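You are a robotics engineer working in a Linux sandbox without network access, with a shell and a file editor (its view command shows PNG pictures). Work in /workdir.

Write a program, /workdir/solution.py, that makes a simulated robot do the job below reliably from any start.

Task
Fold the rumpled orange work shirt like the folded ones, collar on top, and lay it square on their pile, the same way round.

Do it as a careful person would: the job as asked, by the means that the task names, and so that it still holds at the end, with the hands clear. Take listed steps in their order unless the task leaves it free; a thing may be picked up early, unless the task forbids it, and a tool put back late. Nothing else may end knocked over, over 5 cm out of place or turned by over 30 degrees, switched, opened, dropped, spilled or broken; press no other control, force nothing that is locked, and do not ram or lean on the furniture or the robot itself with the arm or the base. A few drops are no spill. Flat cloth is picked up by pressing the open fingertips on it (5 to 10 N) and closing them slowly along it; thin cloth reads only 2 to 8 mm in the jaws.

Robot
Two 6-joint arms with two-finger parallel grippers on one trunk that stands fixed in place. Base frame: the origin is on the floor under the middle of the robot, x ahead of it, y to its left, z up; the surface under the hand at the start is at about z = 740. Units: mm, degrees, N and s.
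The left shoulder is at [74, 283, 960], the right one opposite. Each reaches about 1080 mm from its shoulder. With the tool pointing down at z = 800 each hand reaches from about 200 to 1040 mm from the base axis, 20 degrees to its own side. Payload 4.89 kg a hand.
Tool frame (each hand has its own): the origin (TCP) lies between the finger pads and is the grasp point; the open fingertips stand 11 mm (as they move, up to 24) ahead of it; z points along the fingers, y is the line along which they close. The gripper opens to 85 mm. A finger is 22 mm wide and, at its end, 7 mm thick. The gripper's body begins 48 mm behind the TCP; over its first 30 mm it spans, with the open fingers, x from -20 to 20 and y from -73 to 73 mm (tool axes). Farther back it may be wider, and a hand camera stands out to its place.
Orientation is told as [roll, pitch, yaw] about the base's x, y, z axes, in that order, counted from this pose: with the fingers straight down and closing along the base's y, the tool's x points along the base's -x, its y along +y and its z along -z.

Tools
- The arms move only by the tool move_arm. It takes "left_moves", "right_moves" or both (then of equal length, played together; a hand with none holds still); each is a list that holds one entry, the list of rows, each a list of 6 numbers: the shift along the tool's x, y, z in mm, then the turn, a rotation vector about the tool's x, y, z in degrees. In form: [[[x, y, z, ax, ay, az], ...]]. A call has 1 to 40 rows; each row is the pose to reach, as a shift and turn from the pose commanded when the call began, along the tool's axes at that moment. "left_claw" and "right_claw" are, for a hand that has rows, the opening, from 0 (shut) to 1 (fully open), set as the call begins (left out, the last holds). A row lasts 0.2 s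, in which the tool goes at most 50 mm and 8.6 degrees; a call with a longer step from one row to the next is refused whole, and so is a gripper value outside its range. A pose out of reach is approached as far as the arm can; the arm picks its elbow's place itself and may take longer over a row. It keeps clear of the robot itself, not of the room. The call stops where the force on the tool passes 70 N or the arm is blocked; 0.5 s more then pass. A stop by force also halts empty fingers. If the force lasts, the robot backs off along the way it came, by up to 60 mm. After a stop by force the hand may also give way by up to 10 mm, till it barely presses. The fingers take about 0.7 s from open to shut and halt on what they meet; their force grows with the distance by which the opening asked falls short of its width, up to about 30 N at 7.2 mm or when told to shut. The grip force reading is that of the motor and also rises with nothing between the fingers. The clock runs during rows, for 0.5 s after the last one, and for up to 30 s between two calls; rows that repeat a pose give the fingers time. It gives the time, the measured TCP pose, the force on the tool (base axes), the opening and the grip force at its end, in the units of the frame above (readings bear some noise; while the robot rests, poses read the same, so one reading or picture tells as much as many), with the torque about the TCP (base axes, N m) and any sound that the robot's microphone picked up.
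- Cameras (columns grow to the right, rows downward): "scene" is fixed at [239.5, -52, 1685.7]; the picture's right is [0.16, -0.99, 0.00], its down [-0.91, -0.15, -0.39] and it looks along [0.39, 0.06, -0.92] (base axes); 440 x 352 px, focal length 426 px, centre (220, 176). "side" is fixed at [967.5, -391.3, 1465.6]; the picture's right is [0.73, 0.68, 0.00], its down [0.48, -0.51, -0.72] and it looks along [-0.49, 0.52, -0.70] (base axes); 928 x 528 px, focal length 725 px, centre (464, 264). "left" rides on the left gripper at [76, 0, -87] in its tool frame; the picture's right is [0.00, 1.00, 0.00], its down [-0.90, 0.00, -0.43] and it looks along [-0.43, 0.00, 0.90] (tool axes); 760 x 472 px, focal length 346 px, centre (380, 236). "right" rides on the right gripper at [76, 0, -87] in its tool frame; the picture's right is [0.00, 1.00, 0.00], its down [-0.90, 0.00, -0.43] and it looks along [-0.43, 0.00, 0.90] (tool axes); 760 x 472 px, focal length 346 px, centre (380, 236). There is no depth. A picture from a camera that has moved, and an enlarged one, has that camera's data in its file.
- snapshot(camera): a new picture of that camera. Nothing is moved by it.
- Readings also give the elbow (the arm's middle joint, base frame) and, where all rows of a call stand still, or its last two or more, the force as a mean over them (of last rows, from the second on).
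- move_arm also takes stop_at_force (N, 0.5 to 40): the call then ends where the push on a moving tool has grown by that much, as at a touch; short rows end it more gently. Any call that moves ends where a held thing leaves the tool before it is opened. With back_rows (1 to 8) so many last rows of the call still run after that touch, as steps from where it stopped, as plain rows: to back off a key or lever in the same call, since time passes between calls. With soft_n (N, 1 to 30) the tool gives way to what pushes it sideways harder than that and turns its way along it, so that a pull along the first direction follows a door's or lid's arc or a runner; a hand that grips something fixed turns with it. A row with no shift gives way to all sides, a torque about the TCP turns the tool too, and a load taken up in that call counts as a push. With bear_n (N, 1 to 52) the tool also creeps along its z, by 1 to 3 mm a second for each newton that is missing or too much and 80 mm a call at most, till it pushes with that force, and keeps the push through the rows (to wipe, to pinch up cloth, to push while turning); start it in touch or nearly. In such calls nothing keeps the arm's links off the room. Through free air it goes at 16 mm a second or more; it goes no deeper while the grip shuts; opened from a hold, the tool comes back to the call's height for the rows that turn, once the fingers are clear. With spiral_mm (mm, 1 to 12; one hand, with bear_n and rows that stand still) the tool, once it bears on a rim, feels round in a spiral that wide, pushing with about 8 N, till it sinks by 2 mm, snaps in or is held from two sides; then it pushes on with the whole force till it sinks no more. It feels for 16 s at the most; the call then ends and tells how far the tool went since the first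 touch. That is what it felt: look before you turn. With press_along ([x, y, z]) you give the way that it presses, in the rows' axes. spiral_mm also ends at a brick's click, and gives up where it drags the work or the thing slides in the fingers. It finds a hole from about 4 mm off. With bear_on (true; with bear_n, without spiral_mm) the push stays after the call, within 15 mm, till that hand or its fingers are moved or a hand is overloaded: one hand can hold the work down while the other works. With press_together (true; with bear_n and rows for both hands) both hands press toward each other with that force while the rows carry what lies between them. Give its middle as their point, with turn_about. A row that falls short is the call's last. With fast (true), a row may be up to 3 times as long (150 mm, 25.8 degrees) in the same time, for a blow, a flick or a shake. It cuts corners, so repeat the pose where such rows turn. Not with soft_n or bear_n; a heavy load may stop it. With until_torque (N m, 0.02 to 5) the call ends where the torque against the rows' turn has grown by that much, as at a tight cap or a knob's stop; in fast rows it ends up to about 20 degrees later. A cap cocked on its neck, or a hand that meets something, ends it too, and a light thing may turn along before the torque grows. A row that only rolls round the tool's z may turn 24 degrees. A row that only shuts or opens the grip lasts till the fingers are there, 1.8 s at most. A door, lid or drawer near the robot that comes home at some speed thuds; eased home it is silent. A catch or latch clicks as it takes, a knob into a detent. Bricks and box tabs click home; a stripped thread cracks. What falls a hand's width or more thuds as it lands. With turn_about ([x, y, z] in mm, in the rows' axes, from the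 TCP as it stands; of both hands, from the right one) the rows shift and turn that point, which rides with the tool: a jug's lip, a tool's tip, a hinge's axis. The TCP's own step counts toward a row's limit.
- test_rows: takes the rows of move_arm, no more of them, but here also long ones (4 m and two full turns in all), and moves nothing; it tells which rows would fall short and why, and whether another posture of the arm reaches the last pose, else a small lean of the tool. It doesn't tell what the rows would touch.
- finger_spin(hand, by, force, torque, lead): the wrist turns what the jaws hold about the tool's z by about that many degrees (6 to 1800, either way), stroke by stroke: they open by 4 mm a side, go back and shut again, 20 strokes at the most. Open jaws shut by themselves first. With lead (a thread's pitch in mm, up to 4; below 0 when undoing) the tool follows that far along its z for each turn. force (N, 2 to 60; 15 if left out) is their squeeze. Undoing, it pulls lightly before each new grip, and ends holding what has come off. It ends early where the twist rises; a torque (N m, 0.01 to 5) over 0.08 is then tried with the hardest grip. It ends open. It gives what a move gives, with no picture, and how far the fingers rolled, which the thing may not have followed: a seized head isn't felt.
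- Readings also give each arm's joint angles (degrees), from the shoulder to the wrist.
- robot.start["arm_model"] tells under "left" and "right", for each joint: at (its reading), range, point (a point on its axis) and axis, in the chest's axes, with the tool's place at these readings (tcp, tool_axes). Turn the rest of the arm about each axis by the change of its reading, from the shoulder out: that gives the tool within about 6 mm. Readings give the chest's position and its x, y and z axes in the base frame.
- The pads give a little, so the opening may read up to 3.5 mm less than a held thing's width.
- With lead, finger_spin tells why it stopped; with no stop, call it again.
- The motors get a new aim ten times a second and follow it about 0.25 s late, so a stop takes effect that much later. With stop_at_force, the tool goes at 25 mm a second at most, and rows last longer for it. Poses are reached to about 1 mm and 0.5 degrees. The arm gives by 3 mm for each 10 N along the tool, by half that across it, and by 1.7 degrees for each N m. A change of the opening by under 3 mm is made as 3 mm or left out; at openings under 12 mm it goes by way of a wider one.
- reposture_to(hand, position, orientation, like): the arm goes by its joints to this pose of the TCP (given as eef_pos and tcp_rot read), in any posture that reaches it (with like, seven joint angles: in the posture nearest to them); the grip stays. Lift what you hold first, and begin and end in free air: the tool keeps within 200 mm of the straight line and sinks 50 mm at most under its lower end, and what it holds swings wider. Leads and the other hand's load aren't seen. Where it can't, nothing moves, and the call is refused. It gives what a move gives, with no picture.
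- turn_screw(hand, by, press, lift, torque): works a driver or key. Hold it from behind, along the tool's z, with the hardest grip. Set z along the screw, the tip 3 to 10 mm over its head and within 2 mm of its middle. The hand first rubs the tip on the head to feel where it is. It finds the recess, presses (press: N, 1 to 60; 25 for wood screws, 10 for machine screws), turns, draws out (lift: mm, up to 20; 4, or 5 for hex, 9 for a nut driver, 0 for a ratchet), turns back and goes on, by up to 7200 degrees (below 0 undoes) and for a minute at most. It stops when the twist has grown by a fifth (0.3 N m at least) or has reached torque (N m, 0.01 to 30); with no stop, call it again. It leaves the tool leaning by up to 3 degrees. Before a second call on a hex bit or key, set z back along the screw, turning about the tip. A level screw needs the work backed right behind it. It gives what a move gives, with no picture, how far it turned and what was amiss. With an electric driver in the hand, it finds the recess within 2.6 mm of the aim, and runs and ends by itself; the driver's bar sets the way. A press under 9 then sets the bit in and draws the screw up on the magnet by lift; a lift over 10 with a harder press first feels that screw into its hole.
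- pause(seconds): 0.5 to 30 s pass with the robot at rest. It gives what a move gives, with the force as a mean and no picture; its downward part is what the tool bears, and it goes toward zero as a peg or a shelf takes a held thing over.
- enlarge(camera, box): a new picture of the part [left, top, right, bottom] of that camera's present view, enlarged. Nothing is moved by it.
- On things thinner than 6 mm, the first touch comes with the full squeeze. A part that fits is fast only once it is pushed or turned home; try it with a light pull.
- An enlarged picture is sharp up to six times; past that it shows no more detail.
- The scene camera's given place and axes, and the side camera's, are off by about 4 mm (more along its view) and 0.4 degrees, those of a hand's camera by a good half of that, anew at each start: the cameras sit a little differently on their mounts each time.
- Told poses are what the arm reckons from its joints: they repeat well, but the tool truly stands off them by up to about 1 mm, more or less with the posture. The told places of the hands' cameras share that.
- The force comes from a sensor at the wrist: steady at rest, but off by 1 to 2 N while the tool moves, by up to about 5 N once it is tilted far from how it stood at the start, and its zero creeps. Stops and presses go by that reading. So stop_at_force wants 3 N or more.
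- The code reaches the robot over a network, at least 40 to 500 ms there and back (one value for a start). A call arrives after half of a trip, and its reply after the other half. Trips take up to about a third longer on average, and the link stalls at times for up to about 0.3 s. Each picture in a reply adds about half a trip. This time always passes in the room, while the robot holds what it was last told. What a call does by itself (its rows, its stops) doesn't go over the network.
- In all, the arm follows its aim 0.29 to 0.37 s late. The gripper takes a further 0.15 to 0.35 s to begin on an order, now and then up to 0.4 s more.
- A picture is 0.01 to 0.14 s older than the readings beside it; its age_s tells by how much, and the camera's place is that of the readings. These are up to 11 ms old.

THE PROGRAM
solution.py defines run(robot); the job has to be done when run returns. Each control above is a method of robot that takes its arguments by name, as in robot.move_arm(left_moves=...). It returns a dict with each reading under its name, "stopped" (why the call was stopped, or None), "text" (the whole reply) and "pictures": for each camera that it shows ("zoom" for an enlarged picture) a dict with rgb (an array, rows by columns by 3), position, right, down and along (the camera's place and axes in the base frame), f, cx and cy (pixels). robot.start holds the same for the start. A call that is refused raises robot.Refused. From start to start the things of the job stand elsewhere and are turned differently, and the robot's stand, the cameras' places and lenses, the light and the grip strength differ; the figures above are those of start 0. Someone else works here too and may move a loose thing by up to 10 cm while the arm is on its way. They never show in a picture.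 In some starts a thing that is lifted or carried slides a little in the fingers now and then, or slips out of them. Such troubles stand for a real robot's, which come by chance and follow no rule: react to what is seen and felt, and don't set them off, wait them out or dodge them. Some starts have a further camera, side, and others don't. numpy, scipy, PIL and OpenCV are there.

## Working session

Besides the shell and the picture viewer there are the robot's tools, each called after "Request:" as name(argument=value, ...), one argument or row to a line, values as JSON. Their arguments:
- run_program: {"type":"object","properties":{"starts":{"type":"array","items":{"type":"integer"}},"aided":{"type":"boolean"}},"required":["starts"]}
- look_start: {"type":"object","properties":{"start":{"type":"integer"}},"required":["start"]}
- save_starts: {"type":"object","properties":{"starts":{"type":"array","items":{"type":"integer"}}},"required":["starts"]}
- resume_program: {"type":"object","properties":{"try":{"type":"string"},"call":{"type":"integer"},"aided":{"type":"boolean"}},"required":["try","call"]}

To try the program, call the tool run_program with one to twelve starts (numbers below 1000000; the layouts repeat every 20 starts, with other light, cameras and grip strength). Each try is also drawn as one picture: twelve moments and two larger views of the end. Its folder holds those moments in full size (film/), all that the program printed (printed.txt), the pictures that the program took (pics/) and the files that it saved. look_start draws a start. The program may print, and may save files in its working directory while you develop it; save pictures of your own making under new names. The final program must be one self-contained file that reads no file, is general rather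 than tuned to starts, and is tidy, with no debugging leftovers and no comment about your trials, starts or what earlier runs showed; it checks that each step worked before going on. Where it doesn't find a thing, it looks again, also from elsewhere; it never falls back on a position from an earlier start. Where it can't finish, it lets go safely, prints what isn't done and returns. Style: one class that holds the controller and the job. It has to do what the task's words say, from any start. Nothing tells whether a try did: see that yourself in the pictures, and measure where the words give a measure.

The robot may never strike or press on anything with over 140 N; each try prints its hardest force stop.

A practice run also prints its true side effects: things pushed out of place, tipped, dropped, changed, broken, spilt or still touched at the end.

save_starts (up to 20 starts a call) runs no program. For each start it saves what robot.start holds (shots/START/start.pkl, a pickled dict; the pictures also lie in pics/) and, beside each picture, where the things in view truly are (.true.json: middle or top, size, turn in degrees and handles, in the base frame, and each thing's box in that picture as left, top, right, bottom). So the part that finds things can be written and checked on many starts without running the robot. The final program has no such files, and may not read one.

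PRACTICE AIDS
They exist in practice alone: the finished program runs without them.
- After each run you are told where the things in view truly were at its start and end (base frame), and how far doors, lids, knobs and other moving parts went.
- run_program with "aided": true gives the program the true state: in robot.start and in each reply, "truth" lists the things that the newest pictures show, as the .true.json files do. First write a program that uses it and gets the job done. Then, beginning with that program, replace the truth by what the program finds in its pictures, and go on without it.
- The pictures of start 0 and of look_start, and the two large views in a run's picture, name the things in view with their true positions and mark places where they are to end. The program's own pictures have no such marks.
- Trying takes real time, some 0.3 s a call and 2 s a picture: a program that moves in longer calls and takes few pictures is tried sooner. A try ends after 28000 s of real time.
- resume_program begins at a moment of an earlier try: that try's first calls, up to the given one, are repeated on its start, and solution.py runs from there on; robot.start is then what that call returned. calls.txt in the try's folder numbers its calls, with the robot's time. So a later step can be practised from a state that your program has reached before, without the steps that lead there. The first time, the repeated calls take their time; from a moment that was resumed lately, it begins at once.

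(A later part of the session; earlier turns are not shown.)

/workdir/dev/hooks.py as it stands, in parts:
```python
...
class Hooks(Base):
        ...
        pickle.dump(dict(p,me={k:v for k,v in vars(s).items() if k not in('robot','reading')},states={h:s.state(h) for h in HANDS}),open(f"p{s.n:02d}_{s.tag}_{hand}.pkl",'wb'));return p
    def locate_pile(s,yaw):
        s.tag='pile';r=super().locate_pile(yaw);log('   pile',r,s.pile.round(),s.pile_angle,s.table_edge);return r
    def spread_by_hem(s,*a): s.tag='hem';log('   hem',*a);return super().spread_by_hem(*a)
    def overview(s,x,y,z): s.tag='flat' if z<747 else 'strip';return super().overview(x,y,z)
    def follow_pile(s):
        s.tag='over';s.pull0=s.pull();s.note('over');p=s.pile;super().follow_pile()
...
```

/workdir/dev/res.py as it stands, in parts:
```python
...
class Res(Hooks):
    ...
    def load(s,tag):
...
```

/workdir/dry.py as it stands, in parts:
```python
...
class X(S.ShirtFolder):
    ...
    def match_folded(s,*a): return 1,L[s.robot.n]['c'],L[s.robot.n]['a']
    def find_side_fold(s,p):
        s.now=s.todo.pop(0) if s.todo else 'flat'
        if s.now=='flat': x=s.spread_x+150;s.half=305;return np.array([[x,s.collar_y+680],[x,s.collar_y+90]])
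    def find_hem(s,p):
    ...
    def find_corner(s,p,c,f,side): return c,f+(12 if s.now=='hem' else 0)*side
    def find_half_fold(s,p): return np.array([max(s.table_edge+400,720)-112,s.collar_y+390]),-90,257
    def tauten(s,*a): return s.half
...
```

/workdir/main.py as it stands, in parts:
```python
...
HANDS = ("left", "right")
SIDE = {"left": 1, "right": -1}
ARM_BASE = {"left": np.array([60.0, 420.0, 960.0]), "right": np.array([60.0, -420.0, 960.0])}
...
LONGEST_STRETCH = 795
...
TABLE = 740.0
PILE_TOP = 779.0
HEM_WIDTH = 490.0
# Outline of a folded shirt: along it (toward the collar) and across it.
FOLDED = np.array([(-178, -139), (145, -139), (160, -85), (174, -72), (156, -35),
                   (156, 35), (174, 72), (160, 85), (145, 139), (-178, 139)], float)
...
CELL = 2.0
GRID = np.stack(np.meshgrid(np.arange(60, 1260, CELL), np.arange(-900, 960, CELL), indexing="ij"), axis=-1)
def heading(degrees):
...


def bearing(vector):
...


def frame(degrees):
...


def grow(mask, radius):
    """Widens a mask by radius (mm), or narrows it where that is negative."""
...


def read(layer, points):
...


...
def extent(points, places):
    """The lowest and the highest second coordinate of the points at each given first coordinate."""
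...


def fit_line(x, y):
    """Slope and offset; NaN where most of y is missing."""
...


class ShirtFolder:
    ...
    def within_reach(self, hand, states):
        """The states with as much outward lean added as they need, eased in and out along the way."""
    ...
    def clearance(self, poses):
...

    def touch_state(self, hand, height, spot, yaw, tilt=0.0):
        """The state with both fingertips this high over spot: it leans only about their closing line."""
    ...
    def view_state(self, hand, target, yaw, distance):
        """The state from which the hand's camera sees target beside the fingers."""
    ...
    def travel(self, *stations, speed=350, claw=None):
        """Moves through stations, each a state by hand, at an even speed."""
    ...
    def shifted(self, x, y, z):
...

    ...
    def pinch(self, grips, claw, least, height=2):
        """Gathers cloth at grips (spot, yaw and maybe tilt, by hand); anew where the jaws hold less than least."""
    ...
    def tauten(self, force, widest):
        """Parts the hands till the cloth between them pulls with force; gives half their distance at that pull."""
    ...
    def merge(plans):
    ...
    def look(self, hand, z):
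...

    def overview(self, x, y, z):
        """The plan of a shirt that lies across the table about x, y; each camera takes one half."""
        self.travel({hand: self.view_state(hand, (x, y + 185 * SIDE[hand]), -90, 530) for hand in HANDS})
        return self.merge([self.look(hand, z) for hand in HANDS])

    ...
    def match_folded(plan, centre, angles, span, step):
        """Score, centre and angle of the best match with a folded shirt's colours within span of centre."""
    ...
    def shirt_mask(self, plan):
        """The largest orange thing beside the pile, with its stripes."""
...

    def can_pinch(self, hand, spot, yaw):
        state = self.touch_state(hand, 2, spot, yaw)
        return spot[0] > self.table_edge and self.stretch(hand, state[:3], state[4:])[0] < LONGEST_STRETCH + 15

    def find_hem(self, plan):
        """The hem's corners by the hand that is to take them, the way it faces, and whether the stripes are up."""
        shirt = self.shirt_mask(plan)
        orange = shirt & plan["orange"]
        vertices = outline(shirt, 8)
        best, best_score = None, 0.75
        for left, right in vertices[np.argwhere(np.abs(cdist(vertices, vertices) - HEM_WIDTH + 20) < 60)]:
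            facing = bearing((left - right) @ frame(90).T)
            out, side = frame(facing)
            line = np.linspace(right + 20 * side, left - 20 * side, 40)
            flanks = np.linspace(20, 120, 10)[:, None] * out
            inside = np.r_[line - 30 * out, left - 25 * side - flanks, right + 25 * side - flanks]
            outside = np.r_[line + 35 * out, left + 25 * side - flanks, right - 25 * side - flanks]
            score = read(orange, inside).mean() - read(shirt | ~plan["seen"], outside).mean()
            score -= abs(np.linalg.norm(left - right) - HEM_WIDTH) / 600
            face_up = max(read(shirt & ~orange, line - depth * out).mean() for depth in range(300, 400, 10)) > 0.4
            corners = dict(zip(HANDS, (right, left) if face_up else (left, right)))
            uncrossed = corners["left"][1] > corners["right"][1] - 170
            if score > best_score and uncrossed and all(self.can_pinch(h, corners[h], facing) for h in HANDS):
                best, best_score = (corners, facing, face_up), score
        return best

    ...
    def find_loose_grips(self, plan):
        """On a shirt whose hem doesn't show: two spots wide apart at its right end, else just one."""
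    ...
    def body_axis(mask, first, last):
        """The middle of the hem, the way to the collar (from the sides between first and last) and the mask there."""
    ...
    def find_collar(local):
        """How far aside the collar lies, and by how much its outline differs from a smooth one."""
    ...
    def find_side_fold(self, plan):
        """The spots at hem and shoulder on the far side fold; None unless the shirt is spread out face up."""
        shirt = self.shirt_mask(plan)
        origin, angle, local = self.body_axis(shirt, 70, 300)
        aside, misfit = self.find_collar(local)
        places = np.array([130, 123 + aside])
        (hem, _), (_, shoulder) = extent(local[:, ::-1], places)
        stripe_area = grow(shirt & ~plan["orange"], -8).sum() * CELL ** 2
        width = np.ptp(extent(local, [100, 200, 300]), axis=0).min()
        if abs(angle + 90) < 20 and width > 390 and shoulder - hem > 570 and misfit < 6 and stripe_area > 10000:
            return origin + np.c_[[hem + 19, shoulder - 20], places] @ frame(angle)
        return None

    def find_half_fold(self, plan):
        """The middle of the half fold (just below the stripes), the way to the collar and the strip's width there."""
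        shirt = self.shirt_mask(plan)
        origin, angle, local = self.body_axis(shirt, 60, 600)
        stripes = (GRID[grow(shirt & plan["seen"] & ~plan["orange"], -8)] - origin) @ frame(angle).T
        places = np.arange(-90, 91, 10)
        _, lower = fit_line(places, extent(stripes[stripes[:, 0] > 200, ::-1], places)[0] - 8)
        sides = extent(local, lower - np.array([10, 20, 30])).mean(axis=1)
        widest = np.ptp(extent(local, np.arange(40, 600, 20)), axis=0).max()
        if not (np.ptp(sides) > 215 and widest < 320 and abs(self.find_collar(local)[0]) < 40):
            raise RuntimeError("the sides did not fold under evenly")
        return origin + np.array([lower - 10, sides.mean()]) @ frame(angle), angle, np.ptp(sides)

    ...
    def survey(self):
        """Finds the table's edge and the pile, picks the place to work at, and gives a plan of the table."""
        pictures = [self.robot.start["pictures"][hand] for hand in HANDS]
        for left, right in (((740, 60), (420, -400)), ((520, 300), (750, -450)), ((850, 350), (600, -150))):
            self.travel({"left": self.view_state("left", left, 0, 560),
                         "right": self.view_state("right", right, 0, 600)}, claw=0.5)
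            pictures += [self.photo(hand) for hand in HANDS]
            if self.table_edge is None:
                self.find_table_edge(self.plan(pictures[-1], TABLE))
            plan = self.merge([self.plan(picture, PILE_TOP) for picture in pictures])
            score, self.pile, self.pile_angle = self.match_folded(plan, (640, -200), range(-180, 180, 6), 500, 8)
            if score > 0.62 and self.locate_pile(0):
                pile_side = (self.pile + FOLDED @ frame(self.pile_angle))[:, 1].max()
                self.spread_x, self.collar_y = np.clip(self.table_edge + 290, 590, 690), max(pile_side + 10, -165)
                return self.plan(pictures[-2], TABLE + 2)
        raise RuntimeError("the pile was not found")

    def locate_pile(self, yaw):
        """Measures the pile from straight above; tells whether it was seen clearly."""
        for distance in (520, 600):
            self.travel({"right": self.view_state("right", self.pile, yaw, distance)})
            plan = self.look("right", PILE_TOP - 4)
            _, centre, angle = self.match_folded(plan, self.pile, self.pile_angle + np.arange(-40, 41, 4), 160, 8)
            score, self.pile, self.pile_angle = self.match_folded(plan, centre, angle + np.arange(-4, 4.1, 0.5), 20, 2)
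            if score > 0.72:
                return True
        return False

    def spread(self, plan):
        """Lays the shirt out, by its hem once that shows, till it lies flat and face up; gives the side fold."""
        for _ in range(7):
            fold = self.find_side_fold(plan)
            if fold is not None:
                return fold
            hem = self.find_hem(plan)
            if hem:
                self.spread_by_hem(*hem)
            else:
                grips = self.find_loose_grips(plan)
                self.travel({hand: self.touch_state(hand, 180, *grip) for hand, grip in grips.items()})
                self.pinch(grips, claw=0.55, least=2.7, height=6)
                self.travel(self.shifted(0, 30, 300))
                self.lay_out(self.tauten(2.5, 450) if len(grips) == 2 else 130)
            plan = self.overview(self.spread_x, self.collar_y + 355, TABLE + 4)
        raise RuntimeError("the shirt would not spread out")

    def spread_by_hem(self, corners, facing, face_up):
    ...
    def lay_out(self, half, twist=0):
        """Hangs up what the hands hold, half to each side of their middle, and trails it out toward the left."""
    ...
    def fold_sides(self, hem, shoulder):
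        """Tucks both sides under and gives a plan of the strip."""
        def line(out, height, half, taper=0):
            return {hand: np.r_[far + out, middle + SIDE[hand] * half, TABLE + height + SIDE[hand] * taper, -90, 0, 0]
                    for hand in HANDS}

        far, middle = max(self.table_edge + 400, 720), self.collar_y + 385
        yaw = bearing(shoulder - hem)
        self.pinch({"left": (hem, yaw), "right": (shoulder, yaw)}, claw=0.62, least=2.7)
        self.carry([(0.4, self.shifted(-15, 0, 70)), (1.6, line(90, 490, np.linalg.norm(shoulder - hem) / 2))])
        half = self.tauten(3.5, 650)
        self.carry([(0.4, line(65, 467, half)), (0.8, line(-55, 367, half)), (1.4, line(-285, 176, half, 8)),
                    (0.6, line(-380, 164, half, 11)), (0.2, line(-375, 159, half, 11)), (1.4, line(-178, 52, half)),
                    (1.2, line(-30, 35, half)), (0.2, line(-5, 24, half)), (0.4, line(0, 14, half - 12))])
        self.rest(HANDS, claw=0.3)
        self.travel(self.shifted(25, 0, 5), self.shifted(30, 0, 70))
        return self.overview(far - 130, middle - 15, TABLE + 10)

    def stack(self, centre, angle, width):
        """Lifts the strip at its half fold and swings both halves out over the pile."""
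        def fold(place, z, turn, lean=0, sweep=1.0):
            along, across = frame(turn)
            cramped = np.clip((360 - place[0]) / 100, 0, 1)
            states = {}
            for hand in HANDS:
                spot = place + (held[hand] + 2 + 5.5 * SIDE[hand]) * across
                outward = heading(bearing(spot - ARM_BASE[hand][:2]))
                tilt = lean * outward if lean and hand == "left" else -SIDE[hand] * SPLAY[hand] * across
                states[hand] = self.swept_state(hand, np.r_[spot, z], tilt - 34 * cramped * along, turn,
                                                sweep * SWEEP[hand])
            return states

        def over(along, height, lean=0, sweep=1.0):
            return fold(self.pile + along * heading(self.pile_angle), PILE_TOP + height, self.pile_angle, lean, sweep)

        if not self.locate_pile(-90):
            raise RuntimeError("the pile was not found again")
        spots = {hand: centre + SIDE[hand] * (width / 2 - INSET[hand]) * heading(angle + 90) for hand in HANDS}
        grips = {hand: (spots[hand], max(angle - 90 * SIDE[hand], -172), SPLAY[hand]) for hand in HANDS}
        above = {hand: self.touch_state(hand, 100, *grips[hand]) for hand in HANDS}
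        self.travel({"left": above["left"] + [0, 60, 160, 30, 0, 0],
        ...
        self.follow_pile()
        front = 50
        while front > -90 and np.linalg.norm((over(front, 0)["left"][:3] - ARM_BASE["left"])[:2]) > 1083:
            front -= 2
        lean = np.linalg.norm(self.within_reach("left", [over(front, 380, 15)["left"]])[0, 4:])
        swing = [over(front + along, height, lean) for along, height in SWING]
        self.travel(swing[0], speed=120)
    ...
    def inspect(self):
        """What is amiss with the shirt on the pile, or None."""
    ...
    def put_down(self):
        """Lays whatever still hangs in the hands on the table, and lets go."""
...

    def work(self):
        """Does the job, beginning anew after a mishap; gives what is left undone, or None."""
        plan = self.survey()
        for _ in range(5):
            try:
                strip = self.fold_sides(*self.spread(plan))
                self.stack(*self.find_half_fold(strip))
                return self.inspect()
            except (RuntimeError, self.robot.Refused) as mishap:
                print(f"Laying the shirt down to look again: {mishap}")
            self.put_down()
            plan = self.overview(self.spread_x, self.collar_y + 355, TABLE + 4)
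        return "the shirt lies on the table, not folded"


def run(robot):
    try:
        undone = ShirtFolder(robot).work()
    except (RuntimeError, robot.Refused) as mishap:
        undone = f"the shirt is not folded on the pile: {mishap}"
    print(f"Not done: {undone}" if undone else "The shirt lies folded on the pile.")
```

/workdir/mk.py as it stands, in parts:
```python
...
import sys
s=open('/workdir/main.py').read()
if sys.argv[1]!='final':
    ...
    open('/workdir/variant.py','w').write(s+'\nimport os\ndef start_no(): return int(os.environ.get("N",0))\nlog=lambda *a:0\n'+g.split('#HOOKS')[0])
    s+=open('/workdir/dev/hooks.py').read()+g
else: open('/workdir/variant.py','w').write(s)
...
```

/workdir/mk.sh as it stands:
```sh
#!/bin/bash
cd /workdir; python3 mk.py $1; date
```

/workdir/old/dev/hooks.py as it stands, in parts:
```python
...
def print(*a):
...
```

View /workdir/m.png

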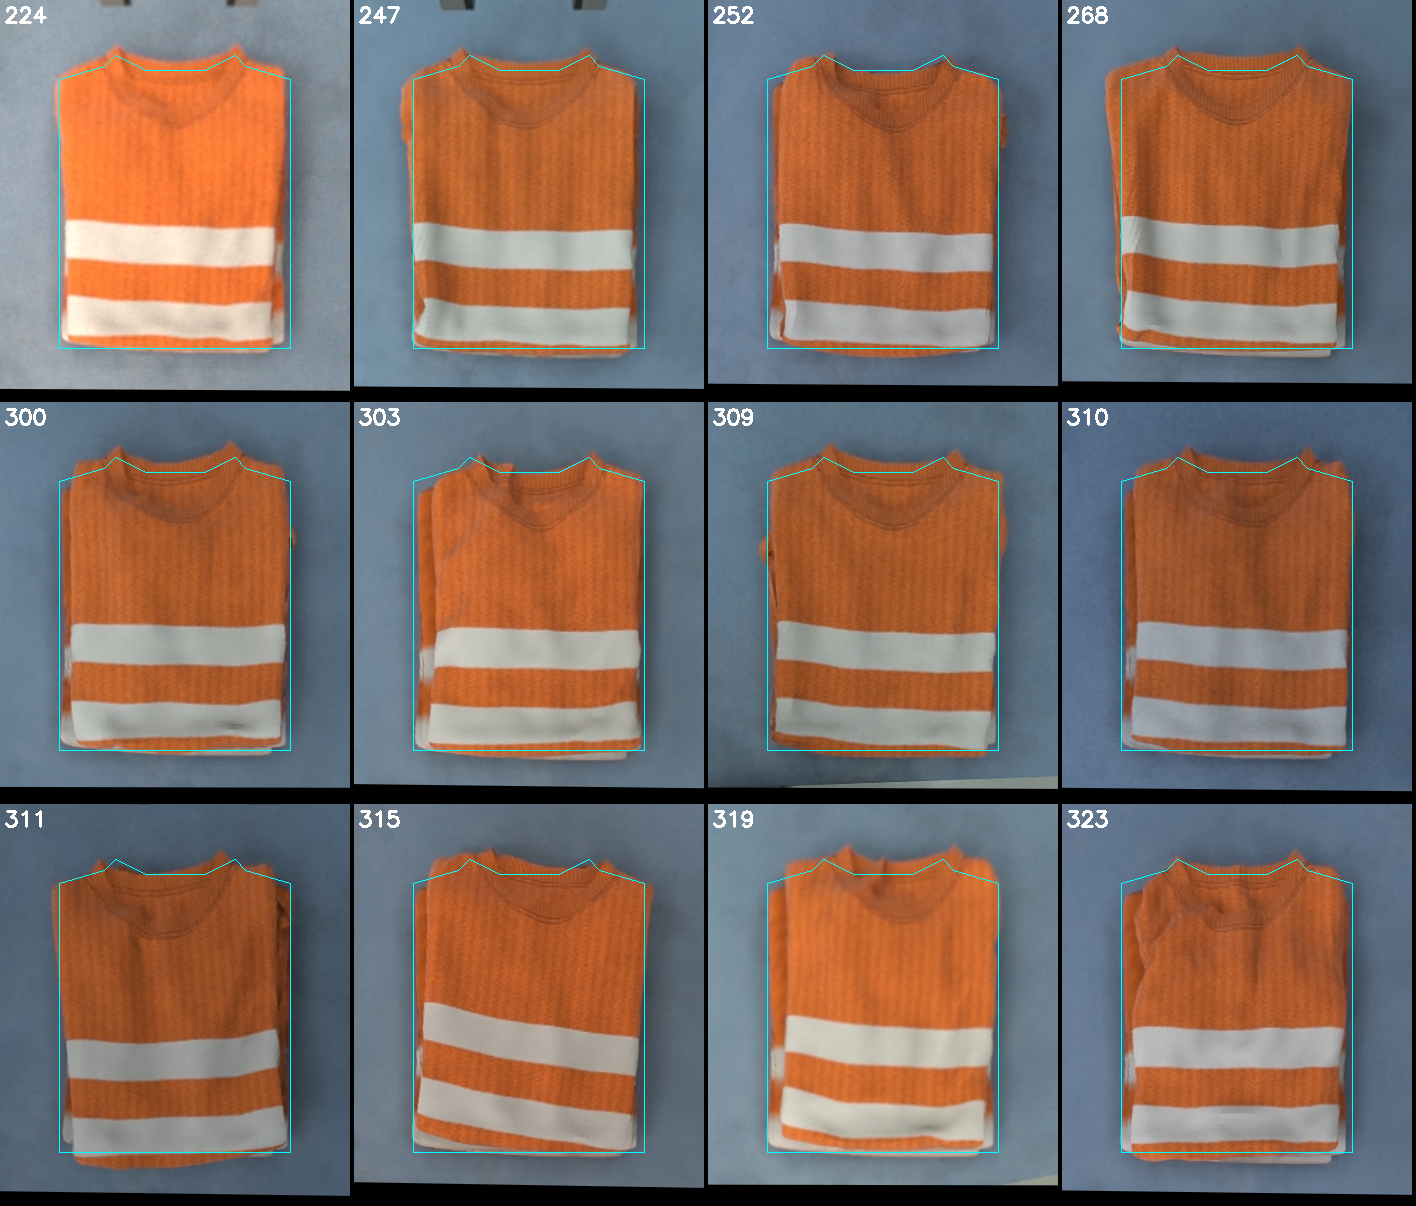

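```bash
cd /workdir && python3 all.py - strip 12 260; python3 - <<'E'
import cv2
im=cv2.imread('/workdir/m.png');print(im.shape)
E
python3 all.py - strip 6 440
```

```text
(262, 1584, 3)
```

View /workdir/m.png

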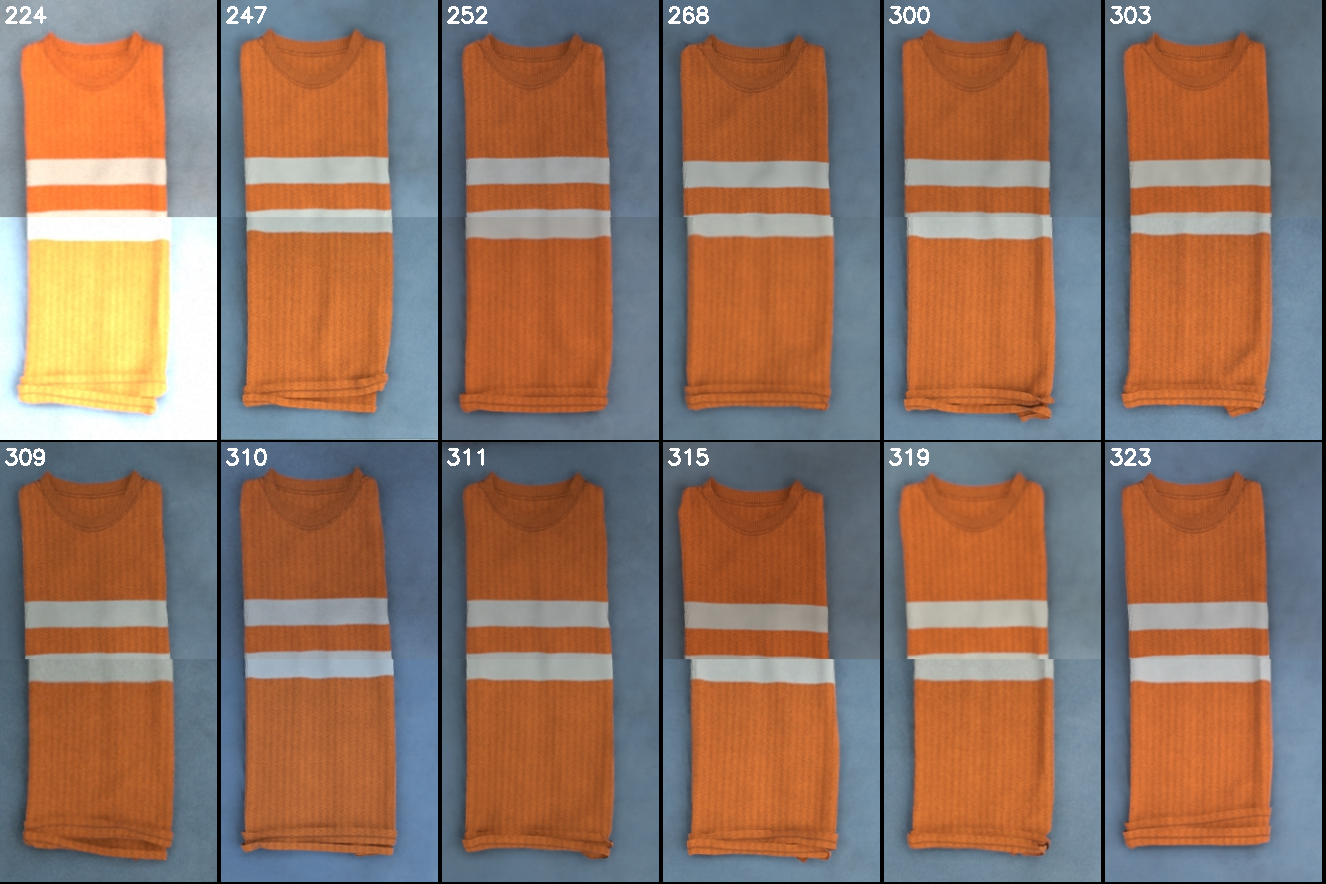

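```bash
cd /workdir && cp main.py old/main028.py && cat > ed.py <<'E'
s=open('/workdir/main.py').read()
def sub(a,b):
    global s
    assert s.count(a)==1,(s.count(a),a);s=s.replace(a,b)
def meth(name,new):
    "replaces a method up to the next blank line + def/decorator/comment"
    global s
    import re
    i=s.index(f'    def {name}(');m=re.compile(r'\n\n(    def |    @|    # ----|\ndef )').search(s,i)
    s=s[:i]+new.strip('\n')+s[m.start():] if new.strip() else s[:i]+s[m.start()+2:]
def save(): compile(s,'m','exec');open('/workdir/main.py','w').write(s)
E
python3 - <<'E'
from ed import *
meth('find_half_fold','''
    def find_chest(self, plan):
        """The middle of the chest; None unless the shirt lies face up with both sides folded under."""
        origin, angle, local = self.body_axis(self.shirt_mask(plan), 60, 600)
        widths = np.ptp(extent(local, np.arange(80, 600, 20)), axis=0)
        even = 230 < widths.min() and widths.max() < 320 and abs(self.find_collar(local)[0]) < 30
        if even and abs(angle + 90) < 15 and len(self.find_stripes(plan)) * CELL ** 2 > 6000:
            return origin + 440 * heading(angle)
        return None

    def find_half_fold(self, plan):
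        """The middle of the half fold (just below the stripes), the way to the collar and the strip's width there."""
        points, stripes = GRID[self.shirt_mask(plan)], self.find_stripes(plan)
        centre, angle = np.median(stripes, axis=0), -90
        for _ in range(2):
            lower, _, skew = self.stripe_edges((stripes - centre) @ frame(angle).T)
            places = np.arange(-10, 261, 10)
            sides = extent((points - centre) @ frame(angle).T, lower - 10 + places)
            slope, aside = fit_line(places, sides.mean(axis=0))
            centre = centre + np.array([lower - 10, aside]) @ frame(angle)
            angle += (skew + np.degrees(np.arctan(slope))) / 2
        width = np.ptp(sides[:, :2].mean(axis=1))
        if not 230 < width < 320:
            raise RuntimeError("the shirt is no longer where it was")
        return centre, angle, width
''')
sub('''    def can_pinch(''','''    def find_stripes(self, plan):
        """The points that lie at least STRIPE_MARGIN inside the shirt's stripes."""
        return GRID[grow(self.shirt_mask(plan) & plan["seen"] & ~plan["orange"], -STRIPE_MARGIN)]

    @staticmethod
    def stripe_edges(local):
        """Where along the shirt the pair of stripes begins and ends, and by how much it is turned."""
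        places = np.arange(-90, 91, 10)
        pair = local[np.abs(local[:, 0] - np.median(local[:, 0])) < 130]
        slopes, (lower, upper) = np.transpose([fit_line(places, edge) for edge in extent(pair[:, ::-1], places)])
        return lower - STRIPE_MARGIN, upper + STRIPE_MARGIN, -np.degrees(np.arctan(slopes.mean()))

    def can_pinch(''')
sub('HEM_WIDTH = 490.0\n','HEM_WIDTH = 490.0\nSTRIPE_MARGIN = 8\n')
sub('''        shirt = self.shirt_mask(plan)
        origin, angle, local = self.body_axis(shirt, 70, 300)''','''        origin, angle, local = self.body_axis(self.shirt_mask(plan), 70, 300)''')
sub('''grow(shirt & ~plan["orange"], -8).sum() * CELL ** 2''','len(self.find_stripes(plan)) * CELL ** 2')
meth('overview','''
    def overview(self):
        """The plan of the place to work at; each camera takes one half."""
        self.travel({hand: self.view_state(hand, (self.spread_x, self.collar_y + 360 + 185 * SIDE[hand]), -90, 530)
                     for hand in HANDS})
        return self.merge([self.look(hand, TABLE + 4) for hand in HANDS])
''')
sub('self.locate_pile(0)','self.locate_pile()');sub('self.locate_pile(-90)','self.locate_pile()');sub('def locate_pile(self, yaw)','def locate_pile(self)')
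sub('self.pile, yaw, distance','self.pile, 0, distance')
meth('spread','''
    def spread(self, plan):
        """Lays the shirt out by its hem; where that doesn't show, by its other end, to bring the hem out."""
        hem = self.find_hem(plan)
        if hem:
            self.spread_by_hem(*hem)
            return
        grips = self.find_loose_grips(plan)
        self.travel({hand: self.touch_state(hand, 180, *grip) for hand, grip in grips.items()})
        self.pinch(grips, claw=0.55, least=2.7, height=6)
        self.travel(self.shifted(0, 30, 300))
        self.lay_out(self.tauten(2.5, 450) if len(grips) == 2 else 130)
''')
sub('''        """Tucks both sides under and gives a plan of the strip."""''','''        """Lifts the shirt along the far side fold and lets it down in a loop that tucks both sides under."""''')
sub('''        return self.overview(far - 130, middle - 15, TABLE + 10)\n''','')
sub('def stack(self, centre, angle, width)','def stack(self, chest)')
sub('''        if not self.locate_pile():
            raise RuntimeError("the pile was not found again")
''','''        self.travel({"left": self.shifted(0, 80, 0)["left"], "right": self.view_state("right", chest, -90, 520)})
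        centre, angle, width = self.find_half_fold(self.look("right", TABLE + 10))
        if not self.locate_pile():
            raise RuntimeError("the pile was not found again")
''')
sub('''                outward = heading(bearing(spot - ARM_BASE[hand][:2]))
                tilt = lean * outward if lean''','''                tilt = lean * lean_way if lean''')
sub('''        front = 50
        while front > -90 and np.linalg.norm((over(front, 0)["left"][:3] - ARM_BASE["left"])[:2]) > 1083:
            front -= 2
        lean = np.linalg.norm(self.within_reach("left", [over(front, 380, 15)["left"]])[0, 4:])
''','''        lean_way = heading(min(bearing(self.pile - ARM_BASE["left"][:2]), self.pile_angle - 55))
        leans = np.arange(15, 73)
        for front in range(50, -91, -5):
            stretch = self.stretch("left", over(front, 380)["left"][:3], leans[:, None] * lean_way)
            if stretch.min() < LONGEST_STRETCH + 5:
                break
        lean = leans[np.argmax(stretch <= max(LONGEST_STRETCH, stretch.min()))]
''')
meth('work','''
    def work(self):
        """Takes the step that the shirt's look calls for till it is on the pile; gives what is undone, or None."""
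        plan = self.survey()
        for _ in range(12):
            try:
                chest, side_fold = self.find_chest(plan), self.find_side_fold(plan)
                if chest is not None:
                    self.stack(chest)
                    return self.inspect()
                if side_fold is not None:
                    self.fold_sides(*side_fold)
                else:
                    self.spread(plan)
            except (RuntimeError, self.robot.Refused) as mishap:
                print(f"Laying the shirt down to look again: {mishap}")
                self.put_down()
            plan = self.overview()
        return "the shirt lies on the table, not folded"
''')
sub('[130, 123 + aside]','[139, 132 + aside]')
sub('''line(-285, 176, half, 8)),
                    (0.6, line(-380, 164, half, 11)), (0.2, line(-375, 159, half, 11)), (1.4, line(-178, 52, half)),''','''line(-300, 190, half, 8)),
                    (0.6, line(-402, 178, half, 11)), (0.2, line(-397, 173, half, 11)), (1.4, line(-188, 54, half)),''')
save()
E
for r in 018 019 020 021 022 023 024 025 026 027 028; do f=$(ls -d runs/${r}_* | head -1); echo $r $(grep -h "places = np.array\|line(65" -A1 $f/solution.py | grep -v "hem, _" | tr -d ' ' | sed 's/half//g;s/line//g') $(python3 ms.py $r 2>/dev/null| awk '$2=="len"{a+=$5;b+=$7;c+=$9;d+=$11;n++}END{if(n)print a/n,b/n,c/n,d/n}'); done
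```

```text
018 places=np.array([121,130+aside]) -- self.carry([(0.4,(65,467,)),(0.8,(-55,367,)),(1.4,(-285,176,,8)), (0.6,(-380,164,,11)),(0.2,(-375,159,,11)),(1.4,(-178,52,)), 242.5 249.167 261 2.5
019 places=np.array([121,130+aside]) -- self.carry([(0.4,(65,467,)),(0.8,(-55,367,)),(1.4,(-285,176,,8)), (0.6,(-380,164,,11)),(0.2,(-375,159,,11)),(1.4,(-178,52,)),
020 places=np.array([128,121+aside]) -- self.carry([(0.4,(65,467,)),(0.8,(-55,367,)),(1.4,(-285,176,,8)), (0.6,(-380,164,,11)),(0.2,(-375,159,,11)),(1.4,(-178,52,)), 252.333 248 246.333 2.33333
021 places=np.array([128,121+aside]) -- self.carry([(0.4,(65,467,)),(0.8,(-55,367,)),(1.4,(-285,176,,8)), (0.6,(-380,164,,11)),(0.2,(-375,159,,11)),(1.4,(-178,52,)), 254 250.727 246.182 3.09091
022
023
024
025 places=np.array([128,121+aside]) -- self.carry([(0.4,(65,467,)),(0.8,(-55,367,)),(1.4,(-285,176,,8)), (0.6,(-380,164,,11)),(0.2,(-375,159,,11)),(1.4,(-178,52,)), 254.5 250 245.5 0.5
026 places=np.array([128,128+aside]) -- self.carry([(0.4,(65,467,)),(0.8,(-55,367,)),(1.4,(-290,182,)), (0.6,(-385,170,)),(0.2,(-380,165,)),(1.4,(-180,52,)), 250.333 252.667 259 0.833333
027 places=np.array([129,124+aside]) -- self.carry([(0.4,(65,467,)),(0.8,(-55,367,)),(1.4,(-290,182,,8)), (0.6,(-385,170,,11)),(0.2,(-380,165,,11)),(1.4,(-180,52,)), 254.667 251.833 252.167 0.333333
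028 places=np.array([130,123+aside]) -- self.carry([(0.4,(65,467,)),(0.8,(-55,367,)),(1.4,(-285,176,,8)), (0.6,(-380,164,,11)),(0.2,(-375,159,,11)),(1.4,(-178,52,)), 252.5 250 248.333 -1.16667ls: cannot access 'runs/022_*': No such file or directory
grep: /solution.py: No such file or directory
ls: cannot access 'runs/023_*': No such file or directory
grep: /solution.py: No such file or directory
ls: cannot access 'runs/024_*': No such file or directory
grep: /solution.py: No such file or directory
```

```bash
cd /workdir && python3 - <<'E'
from ed import *
sub('''line(65, 467, half)), (0.8, line(-55, 367, half)), (1.4, line(-300, 190, half, 8)),
                    (0.6, line(-402, 178, half, 11)), (0.2, line(-397, 173, half, 11)), (1.4, line(-188, 54, half)),''','''line(55, 475, half)), (0.8, line(-65, 378, half)), (1.4, line(-308, 196, half, 8)),
                    (0.6, line(-408, 184, half, 11)), (0.2, line(-403, 179, half, 11)), (1.4, line(-190, 55, half)),''')
sub('line(90, 490,','line(80, 498,');sub('max(self.table_edge + 400, 720)','max(self.table_edge + 410, 740)')
save()
E
python3 - <<'E'
s=open('/workdir/dev/hooks.py').read()
s=s.replace("def locate_pile(s,yaw):","def locate_pile(s):").replace("locate_pile(yaw)","locate_pile()")
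s=s.replace("    def overview(s,x,y,z): s.tag='flat' if z<747 else 'strip';return super().overview(x,y,z)\n","""    def overview(s): s.tag='strip' if s.tag=='fold' else 'flat';return super().overview()
    def fold_sides(s,*a): s.tag='fold';return super().fold_sides(*a)
    def stack(s,*a): s.tag='chest';return super().stack(*a)
""")
open('/workdir/dev/hooks.py','w').write(s)
s=open('/workdir/dry.py').read()
s=s.replace("""    def find_side_fold(s,p):
        s.now=s.todo.pop(0) if s.todo else 'flat'
""","""    now=None
    def find_chest(s,p):
        s.now=s.todo.pop(0) if s.todo else 'strip' if s.now=='flat' else 'flat'
        if s.now=='strip': return s.find_half_fold(p)[0]-[0,130]
    def find_side_fold(s,p):
""").replace("max(s.table_edge+400,720)-112","max(s.table_edge+410,740)-122").replace("-90,257","-90,272")
open('/workdir/dry.py','w').write(s)
E
cat > t10.py <<'E'
# finder regression on saved pictures
import numpy as np,glob,sys,pickle,warnings
import main as S
L=pickle.load(open('lay.pkl','rb'));F=S.ShirtFolder.__new__(S.ShirtFolder)
for d in sorted(sum([glob.glob(f'runs/{r}_*') for r in sys.argv[1:]],[])):
    n=int(d.split('start')[1]);ld=lambda t,h,i=-1:pickle.load(open(sorted(glob.glob(f'{d}/*_{t}_{h}.pkl'))[i],'rb'))
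    try: vars(F).update(ld('strip','left')['me']);ld('end','right')
    except IndexError: continue
    o=d[5:].replace('_start',' ')+' '
    for t in('survey','flat','strip'):
        pl=F.merge([F.plan(ld(t,h),744) for h in (S.HANDS if t!='survey' else ['left'])]);o+='-C'[F.find_chest(pl) is not None]+'-S'[F.find_side_fold(pl) is not None]+' '
    p=ld('over','right');vars(F).update(p['me']);pl=F.plan(p,775)
    v=(S.GRID-p['states']['right'][:2])@S.heading(F.pile_angle)>130;pl={k:pl[k]&v for k in('seen','orange')}
    sc,c,a=F.match_folded(pl,F.pile,F.pile_angle+np.arange(-20,21,2),120,4);s0=F.match_folded(pl,F.pile,[F.pile_angle],4,4)[0]
    o+=f'over {s0:.2f} {sc:.2f} {((c-F.pile)@S.frame(F.pile_angle).T).round()} {a-F.pile_angle:.0f} | '
    pl=F.plan(ld('end','right'),795);loc=(S.GRID-F.pile)@S.frame(F.pile_angle).T
    org=pl['orange']&(abs(loc)<300).all(2);wh=S.grow(S.grow(org,32),-32)
    st=loc[S.grow(wh&~org,-8)];st=st[st[:,0]>-105];lo,up,sk=F.stripe_edges(st)
    o+=f'{lo:.0f} {up:.0f} skew {sk:.1f} ext {loc[org].min(0).round()} {loc[org].max(0).round()}'
    print(o)
E
python3 t10.py 026 028; ./mk.sh g6; C=1 python3 dry.py "range(20)"
```

```text
026 300 -- -S C- over 0.42 0.41 [4. 4.] 0 | -71 -26 skew -3.6 ext [-177. -152.] [193. 137.]
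026 302 -- -S C- over 0.46 0.47 [8. 8.] 0 | -81 -36 skew 3.7 ext [-187. -141.] [179. 154.]
026 303 -- -S C- over 0.42 0.42 [ 4. -4.] 0 | -74 -28 skew -3.2 ext [-180. -147.] [186. 133.]
026 305 -- -S C- over 0.45 0.45 [0. 0.] 2 | -75 -30 skew -1.7 ext [-177. -152.] [191. 149.]
026 309 -- -S -- over 0.34 0.34 [4. 0.] 2 | -83 -39 skew -0.6 ext [-188. -146.] [182. 147.]
026 310 -- -S C- over 0.43 0.42 [4. 0.] 2 | -81 -35 skew -4.6 ext [-188. -145.] [183. 135.]
026 311 -- -S C- over 0.40 0.41 [8. 4.] 0 | -81 -37 skew -0.7 ext [-182. -148.] [187. 161.]
026 314 -- -S C- over 0.43 0.45 [12.  0.] 0 | -72 -27 skew -5.6 ext [-187. -159.] [192. 132.]
026 315 -- -S C- over 0.43 0.42 [ 0. -4.] 2 | -71 -23 skew -7.0 ext [-179. -169.] [189. 136.]
026 316 -- -S C- over 0.40 0.39 [ 4. -0.] 0 | -79 -35 skew -1.1 ext [-179. -150.] [185. 161.]
026 318 -- -S C- over 0.42 0.41 [ 4. -4.] 2 | -86 -41 skew -7.2 ext [-197. -151.] [187. 151.]
026 319 -- -S C- over 0.45 0.44 [0. 4.] 0 | -70 -24 skew -3.9 ext [-177. -138.] [195. 138.]
028 224 -- -S -- over 0.44 0.44 [4. 0.] 2 | -71 -29 skew -1.8 ext [-176. -133.] [190. 143.]
028 247 -- -S -- over 0.42 0.42 [-4. -8.] 2 | -81 -35 skew -1.6 ext [-185. -134.] [182. 151.]
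028 252 -- -S -- over 0.42 0.43 [ 8. -4.] 2 | -78 -33 skew -3.1 ext [-184. -148.] [178. 133.]
028 268 -- -S C- over 0.42 0.42 [-4. -8.] 2 | -78 -33 skew -2.2 ext [-183. -139.] [182. 156.]
028 300 -- -S C- over 0.44 0.43 [4. 4.] 0 | -72 -27 skew -1.0 ext [-180. -141.] [193. 138.]
028 303 -- -S -- over 0.44 0.44 [ 4. -8.] 2 | -78 -32 skew -1.0 ext [-184. -137.] [180. 133.]
028 309 -- -S -- over 0.31 0.31 [4. 4.] 2 | -79 -34 skew -3.6 ext [-184. -144.] [188. 150.]
028 310 -- -S -- over 0.45 0.45 [4. 0.] 2 | -74 -27 skew -3.0 ext [-179. -138.] [187. 135.]
028 311 -- -S -- over 0.44 0.45 [8. 4.] 0 | -83 -38 skew 3.2 ext [-192. -135.] [188. 152.]
028 315 -- -S C- over 0.45 0.44 [0. 0.] 0 | -67 -23 skew -8.6 ext [-178. -148.] [183. 137.]
028 319 -- -S -- over 0.44 0.43 [0. 0.] 2 | -73 -27 skew -4.2 ext [-177. -138.] [187. 140.]
028 323 -- -S -- over 0.44 0.44 [ 0. -4.] 2 | -74 -27 skew 0.5 ext [-186. -133.] [184. 137.]
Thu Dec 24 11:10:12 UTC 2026
stack:640 {'q6': (-174, 11, 10)}
stack>pinch:274 {'q6': (-174, 11, 0)}
stack>pinch:275 {'q6': (-174, 11, 0)}
stack:644 {'clear': ((30, 'elbow', 'w2'), 11, 9)}
stack:655 {'clear': ((35, 'w2', 'elbow'), 9, 3)}
stack:658 {'clear': ((27, 'tool', 'upper'), 7, 2)}
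```

```bash
cd /workdir && python3 - <<'E'
from ed import *
sub('even = 230 < widths.min() and','even = 235 < np.median(widths) and')
sub('> 2500:','> 25:')
save()
E
cat > dev/g7.py <<'E'
#SUB         swing = [over( ==>         __import__('sys').stdout.write(f"{self.robot.n}:{front},{lean} ");swing = [over(
#HOOKS
E
./mk.sh g7; C=1 python3 dry.py "range(20)"; sed -n 640,662p main.py
```

```text
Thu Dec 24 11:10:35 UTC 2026
0:15,72 1:50,62 2:50,67 3:-20,72 4:50,67 5:50,29 6:50,44 7:-45,72 8:50,44 9:50,36 10:-75,72 11:50,23 12:50,50 13:50,48 14:50,22 15:50,58 16:50,71 17:50,58 18:50,15 19:-10,72 stack:640 {'q6': (-174, 11, 10)}
stack>pinch:274 {'q6': (-174, 11, 0)}
stack>pinch:275 {'q6': (-174, 11, 0)}
stack:644 {'clear': ((30, 'elbow', 'w2'), 11, 9)}
stack:655 {'clear': ((35, 'w2', 'elbow'), 9, 3)}
stack:658 {'clear': ((27, 'tool', 'upper'), 7, 2)}
        self.travel({"left": above["left"] + [0, 60, 160, 30, 0, 0],
                     "right": above["right"] + [0, -200, 160, -30, 0, 0]}, above)
        self.pinch(grips, claw=0.72, least=3.8, height=5)
        held = {hand: (self.state(hand)[:2] - centre) @ heading(angle + 90) for hand in HANDS}
        self.carry([(0.6, fold(centre, 870, angle)), (1.4, fold(centre - [40, 0], 1170, angle)),
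                    (1.2, fold((centre + self.pile) / 2 + [-20, 100], 1200, -30)), (1.6, over(-130, 410))])
        self.follow_pile()
        lean_way = heading(min(bearing(self.pile - ARM_BASE["left"][:2]), self.pile_angle - 55))
        leans = np.arange(15, 73)
        for front in range(50, -91, -5):
            stretch = self.stretch("left", over(front, 380)["left"][:3], leans[:, None] * lean_way)
            if stretch.min() < LONGEST_STRETCH + 5:
                break
        lean = leans[np.argmax(stretch <= max(LONGEST_STRETCH, stretch.min()))]
        swing = [over(front + along, height, lean) for along, height in SWING]
        self.travel(swing[0], speed=120)
        self.rest(HANDS, rows=6)
        self.check_grips()
        self.carry([(ROW, states) for states in swing[1:]]
                   + [(ROW, over(front - 82, 62, 0.9 * lean, 0.8)), (0.8, over(-153, 28, lean / 2, 0))])
        self.rest(HANDS, claw=0.25)
        back = {hand: self.state(hand) - np.r_[70 * self.pose(hand)[1][:, 2], 0, 0, 0] for hand in HANDS}
        self.travel(back, {"left": [480, 50, 1000, -70, 0, 0], "right": back["right"] + [100, 0, 150, -30, 0, 0]},
```

```bash
cd /workdir && sed -i 's/if stretch.min() < LONGEST_STRETCH + 5:/if stretch.min() < LONGEST_STRETCH + 12:/' main.py && cat > dev/g7.py <<'E'
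#SUB         swing = [over( ==>         __import__('sys').stdout.write(f"{self.robot.n}:{front},{lean} ");swing = [over(
#SUB         for first in range(0, len(steps), 40): ==>         for first in [(self.robot.n in (7,9,11) and min(map(self.clearance, steps))<60) and __import__('sys').stdout.write(str([(round(self.clearance(q)),q['left'][0].round().tolist(),q['right'][0].round().tolist()) for q in steps if self.clearance(q)<50])+'\n'), range(0, len(steps), 40)][1]:
#HOOKS
E
./mk.sh g7; C=1 python3 dry.py "[7,9,11]"; sed -n '/^SG=/,/^class Hooks/p' old/dev/hooks.py
```

```text
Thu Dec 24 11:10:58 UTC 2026
[]
7:-25,72 [(44, [451.0, -499.0, 1148.0], [491.0, -650.0, 1164.0])]
[]
9:50,36 [(44, [348.0, -430.0, 1209.0], [347.0, -579.0, 1211.0]), (34, [364.0, -431.0, 1208.0], [365.0, -579.0, 1212.0])]
[(43, [324.0, -429.0, 1189.0], [325.0, -578.0, 1191.0])]
[(41, [674.0, 304.0, 1107.0], [530.0, 302.0, 1106.0]), (31, [668.0, 304.0, 1150.0], [524.0, 302.0, 1149.0]), (29, [662.0, 304.0, 1192.0], [518.0, 301.0, 1192.0])]
11:50,23 stack:640 {'q6': (-174, 11, 10)}
stack>pinch:274 {'q6': (-174, 11, 0)}
stack>pinch:275 {'q6': (-174, 11, 0)}
stack:644 {'clear': ((30, 'elbow', 'w2'), 11, 9)}
stack:655 {'clear': ((35, 'w2', 'elbow'), 9, 3)}
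stack:658 {'clear': ((44, 'tool', 'upper'), 7, 2), 'D': (-810, 7, 5)}
SG=SIDE;BASE={h:b[:2] for h,b in ARM_BASE.items()}
XE={(710, -471): 388, (700, -436): 396, (750, -348): 392, (774, -449): 448, (737, -434): 440, (491, -420): 244, (628, -426): 348, (702, -536): 392, (656, -427): 344, (417, -513): 208, (751, -522): 396, (673, -249): 348, (629, -480): 344, (650, -423): 392, (575, -339): 344, (622, -498): 284, (645, -483): 388, (723, -419): 388, (565, -294): 200, (693, -502): 456}
Q6={'left':0,'right':0}
def links(h,p,R):
    s=SG[h];z=R[:,2];b=np.r_[BASE[h],960.];w2=p-242*z;d=w2-b
    ph=np.arctan2(d[1],d[0])+s*np.arcsin(min(1,134/np.hypot(d[0],d[1])))
    e=np.array([np.cos(ph),np.sin(ph),0]);n=np.array([-e[1],e[0],0])
    l=np.cross(z,n);sq5=np.linalg.norm(l);l/=sq5;wa=w2-100*l;w1=wa+s*134*n
    r,hh=(w1-b)@e,w1[2]-960;D=np.hypot(r,hh)
    a=np.arctan2(hh,r)+np.arccos(np.clip((425**2+D*D-392**2)/(2*425*D),-1,1))
    el=b+425*(e*np.cos(a)+[0,0,np.sin(a)]);o=-s*n
    cam=p+R@[76,0,-87]
    q6=np.degrees(np.arctan2(R[:,1]@l,R[:,0]@l*-1));Q6[h]=max(Q6[h],abs(q6))
    return D,np.degrees(np.arcsin(min(sq5,1))),dict(upper=(b+138*o,el+138*o,58),elbow=(el,el+165*o,60),fore=(el+7*o,w1+7*o,45),w1=(w1-22*o,wa,42),w2=(wa-22*l,w2,42),tool=(w2-22*z,p-80*z,42),fing=(p-80*z,p+5*z,25),cam=(p-87*z,cam,20))
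def segd(a,b,c,d):
    t=np.linspace(0,1,12)[:,None];P=a+(b-a)*t;v=d-c
    u=np.clip((P-c)@v/(v@v),0,1)[:,None]
    return np.linalg.norm(P-c-u*v,axis=1).min()
def clear(pl,pr):
    Dl,ql,A=links('left',*pl);Dr,qr,B=links('right',*pr)
    m=min((segd(a[0],a[1],b[0],b[1])-a[2]-b[2],i,j) for i,a in A.items() for j,b in B.items())
    low=min(min(a[0][2],a[1][2])-a[2] for X in(A,B) for k,a in X.items() if k not in('fing','cam','tool'))
    own=min(segd(*X[i][:2],*X['upper'][:2])-X[i][2]-58 for X in(A,B) for i in('tool','fing','cam','w2'))
    return round(m[0]),m[1],m[2],round(Dl),round(Dr),round(min(ql,qr)),round(low-740),round(own)
class Hooks:
```

```bash
cd /workdir && sed -i 's/fold(centre - \[40, 0\], 1170, angle)/fold(centre - [25, 40], 1170, angle)/' main.py && ./mk.sh g6; C=1 python3 dry.py "range(20)"
```

```text
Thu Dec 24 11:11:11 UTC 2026
stack:640 {'q6': (-174, 11, 10)}
stack>pinch:274 {'q6': (-174, 11, 0)}
stack>pinch:275 {'q6': (-174, 11, 0)}
stack:644 {'clear': ((24, 'w2', 'tool'), 3, 9)}
stack:655 {'clear': ((35, 'w2', 'elbow'), 9, 3)}
stack:658 {'clear': ((44, 'tool', 'upper'), 7, 2), 'D': (-810, 7, 5)}
```

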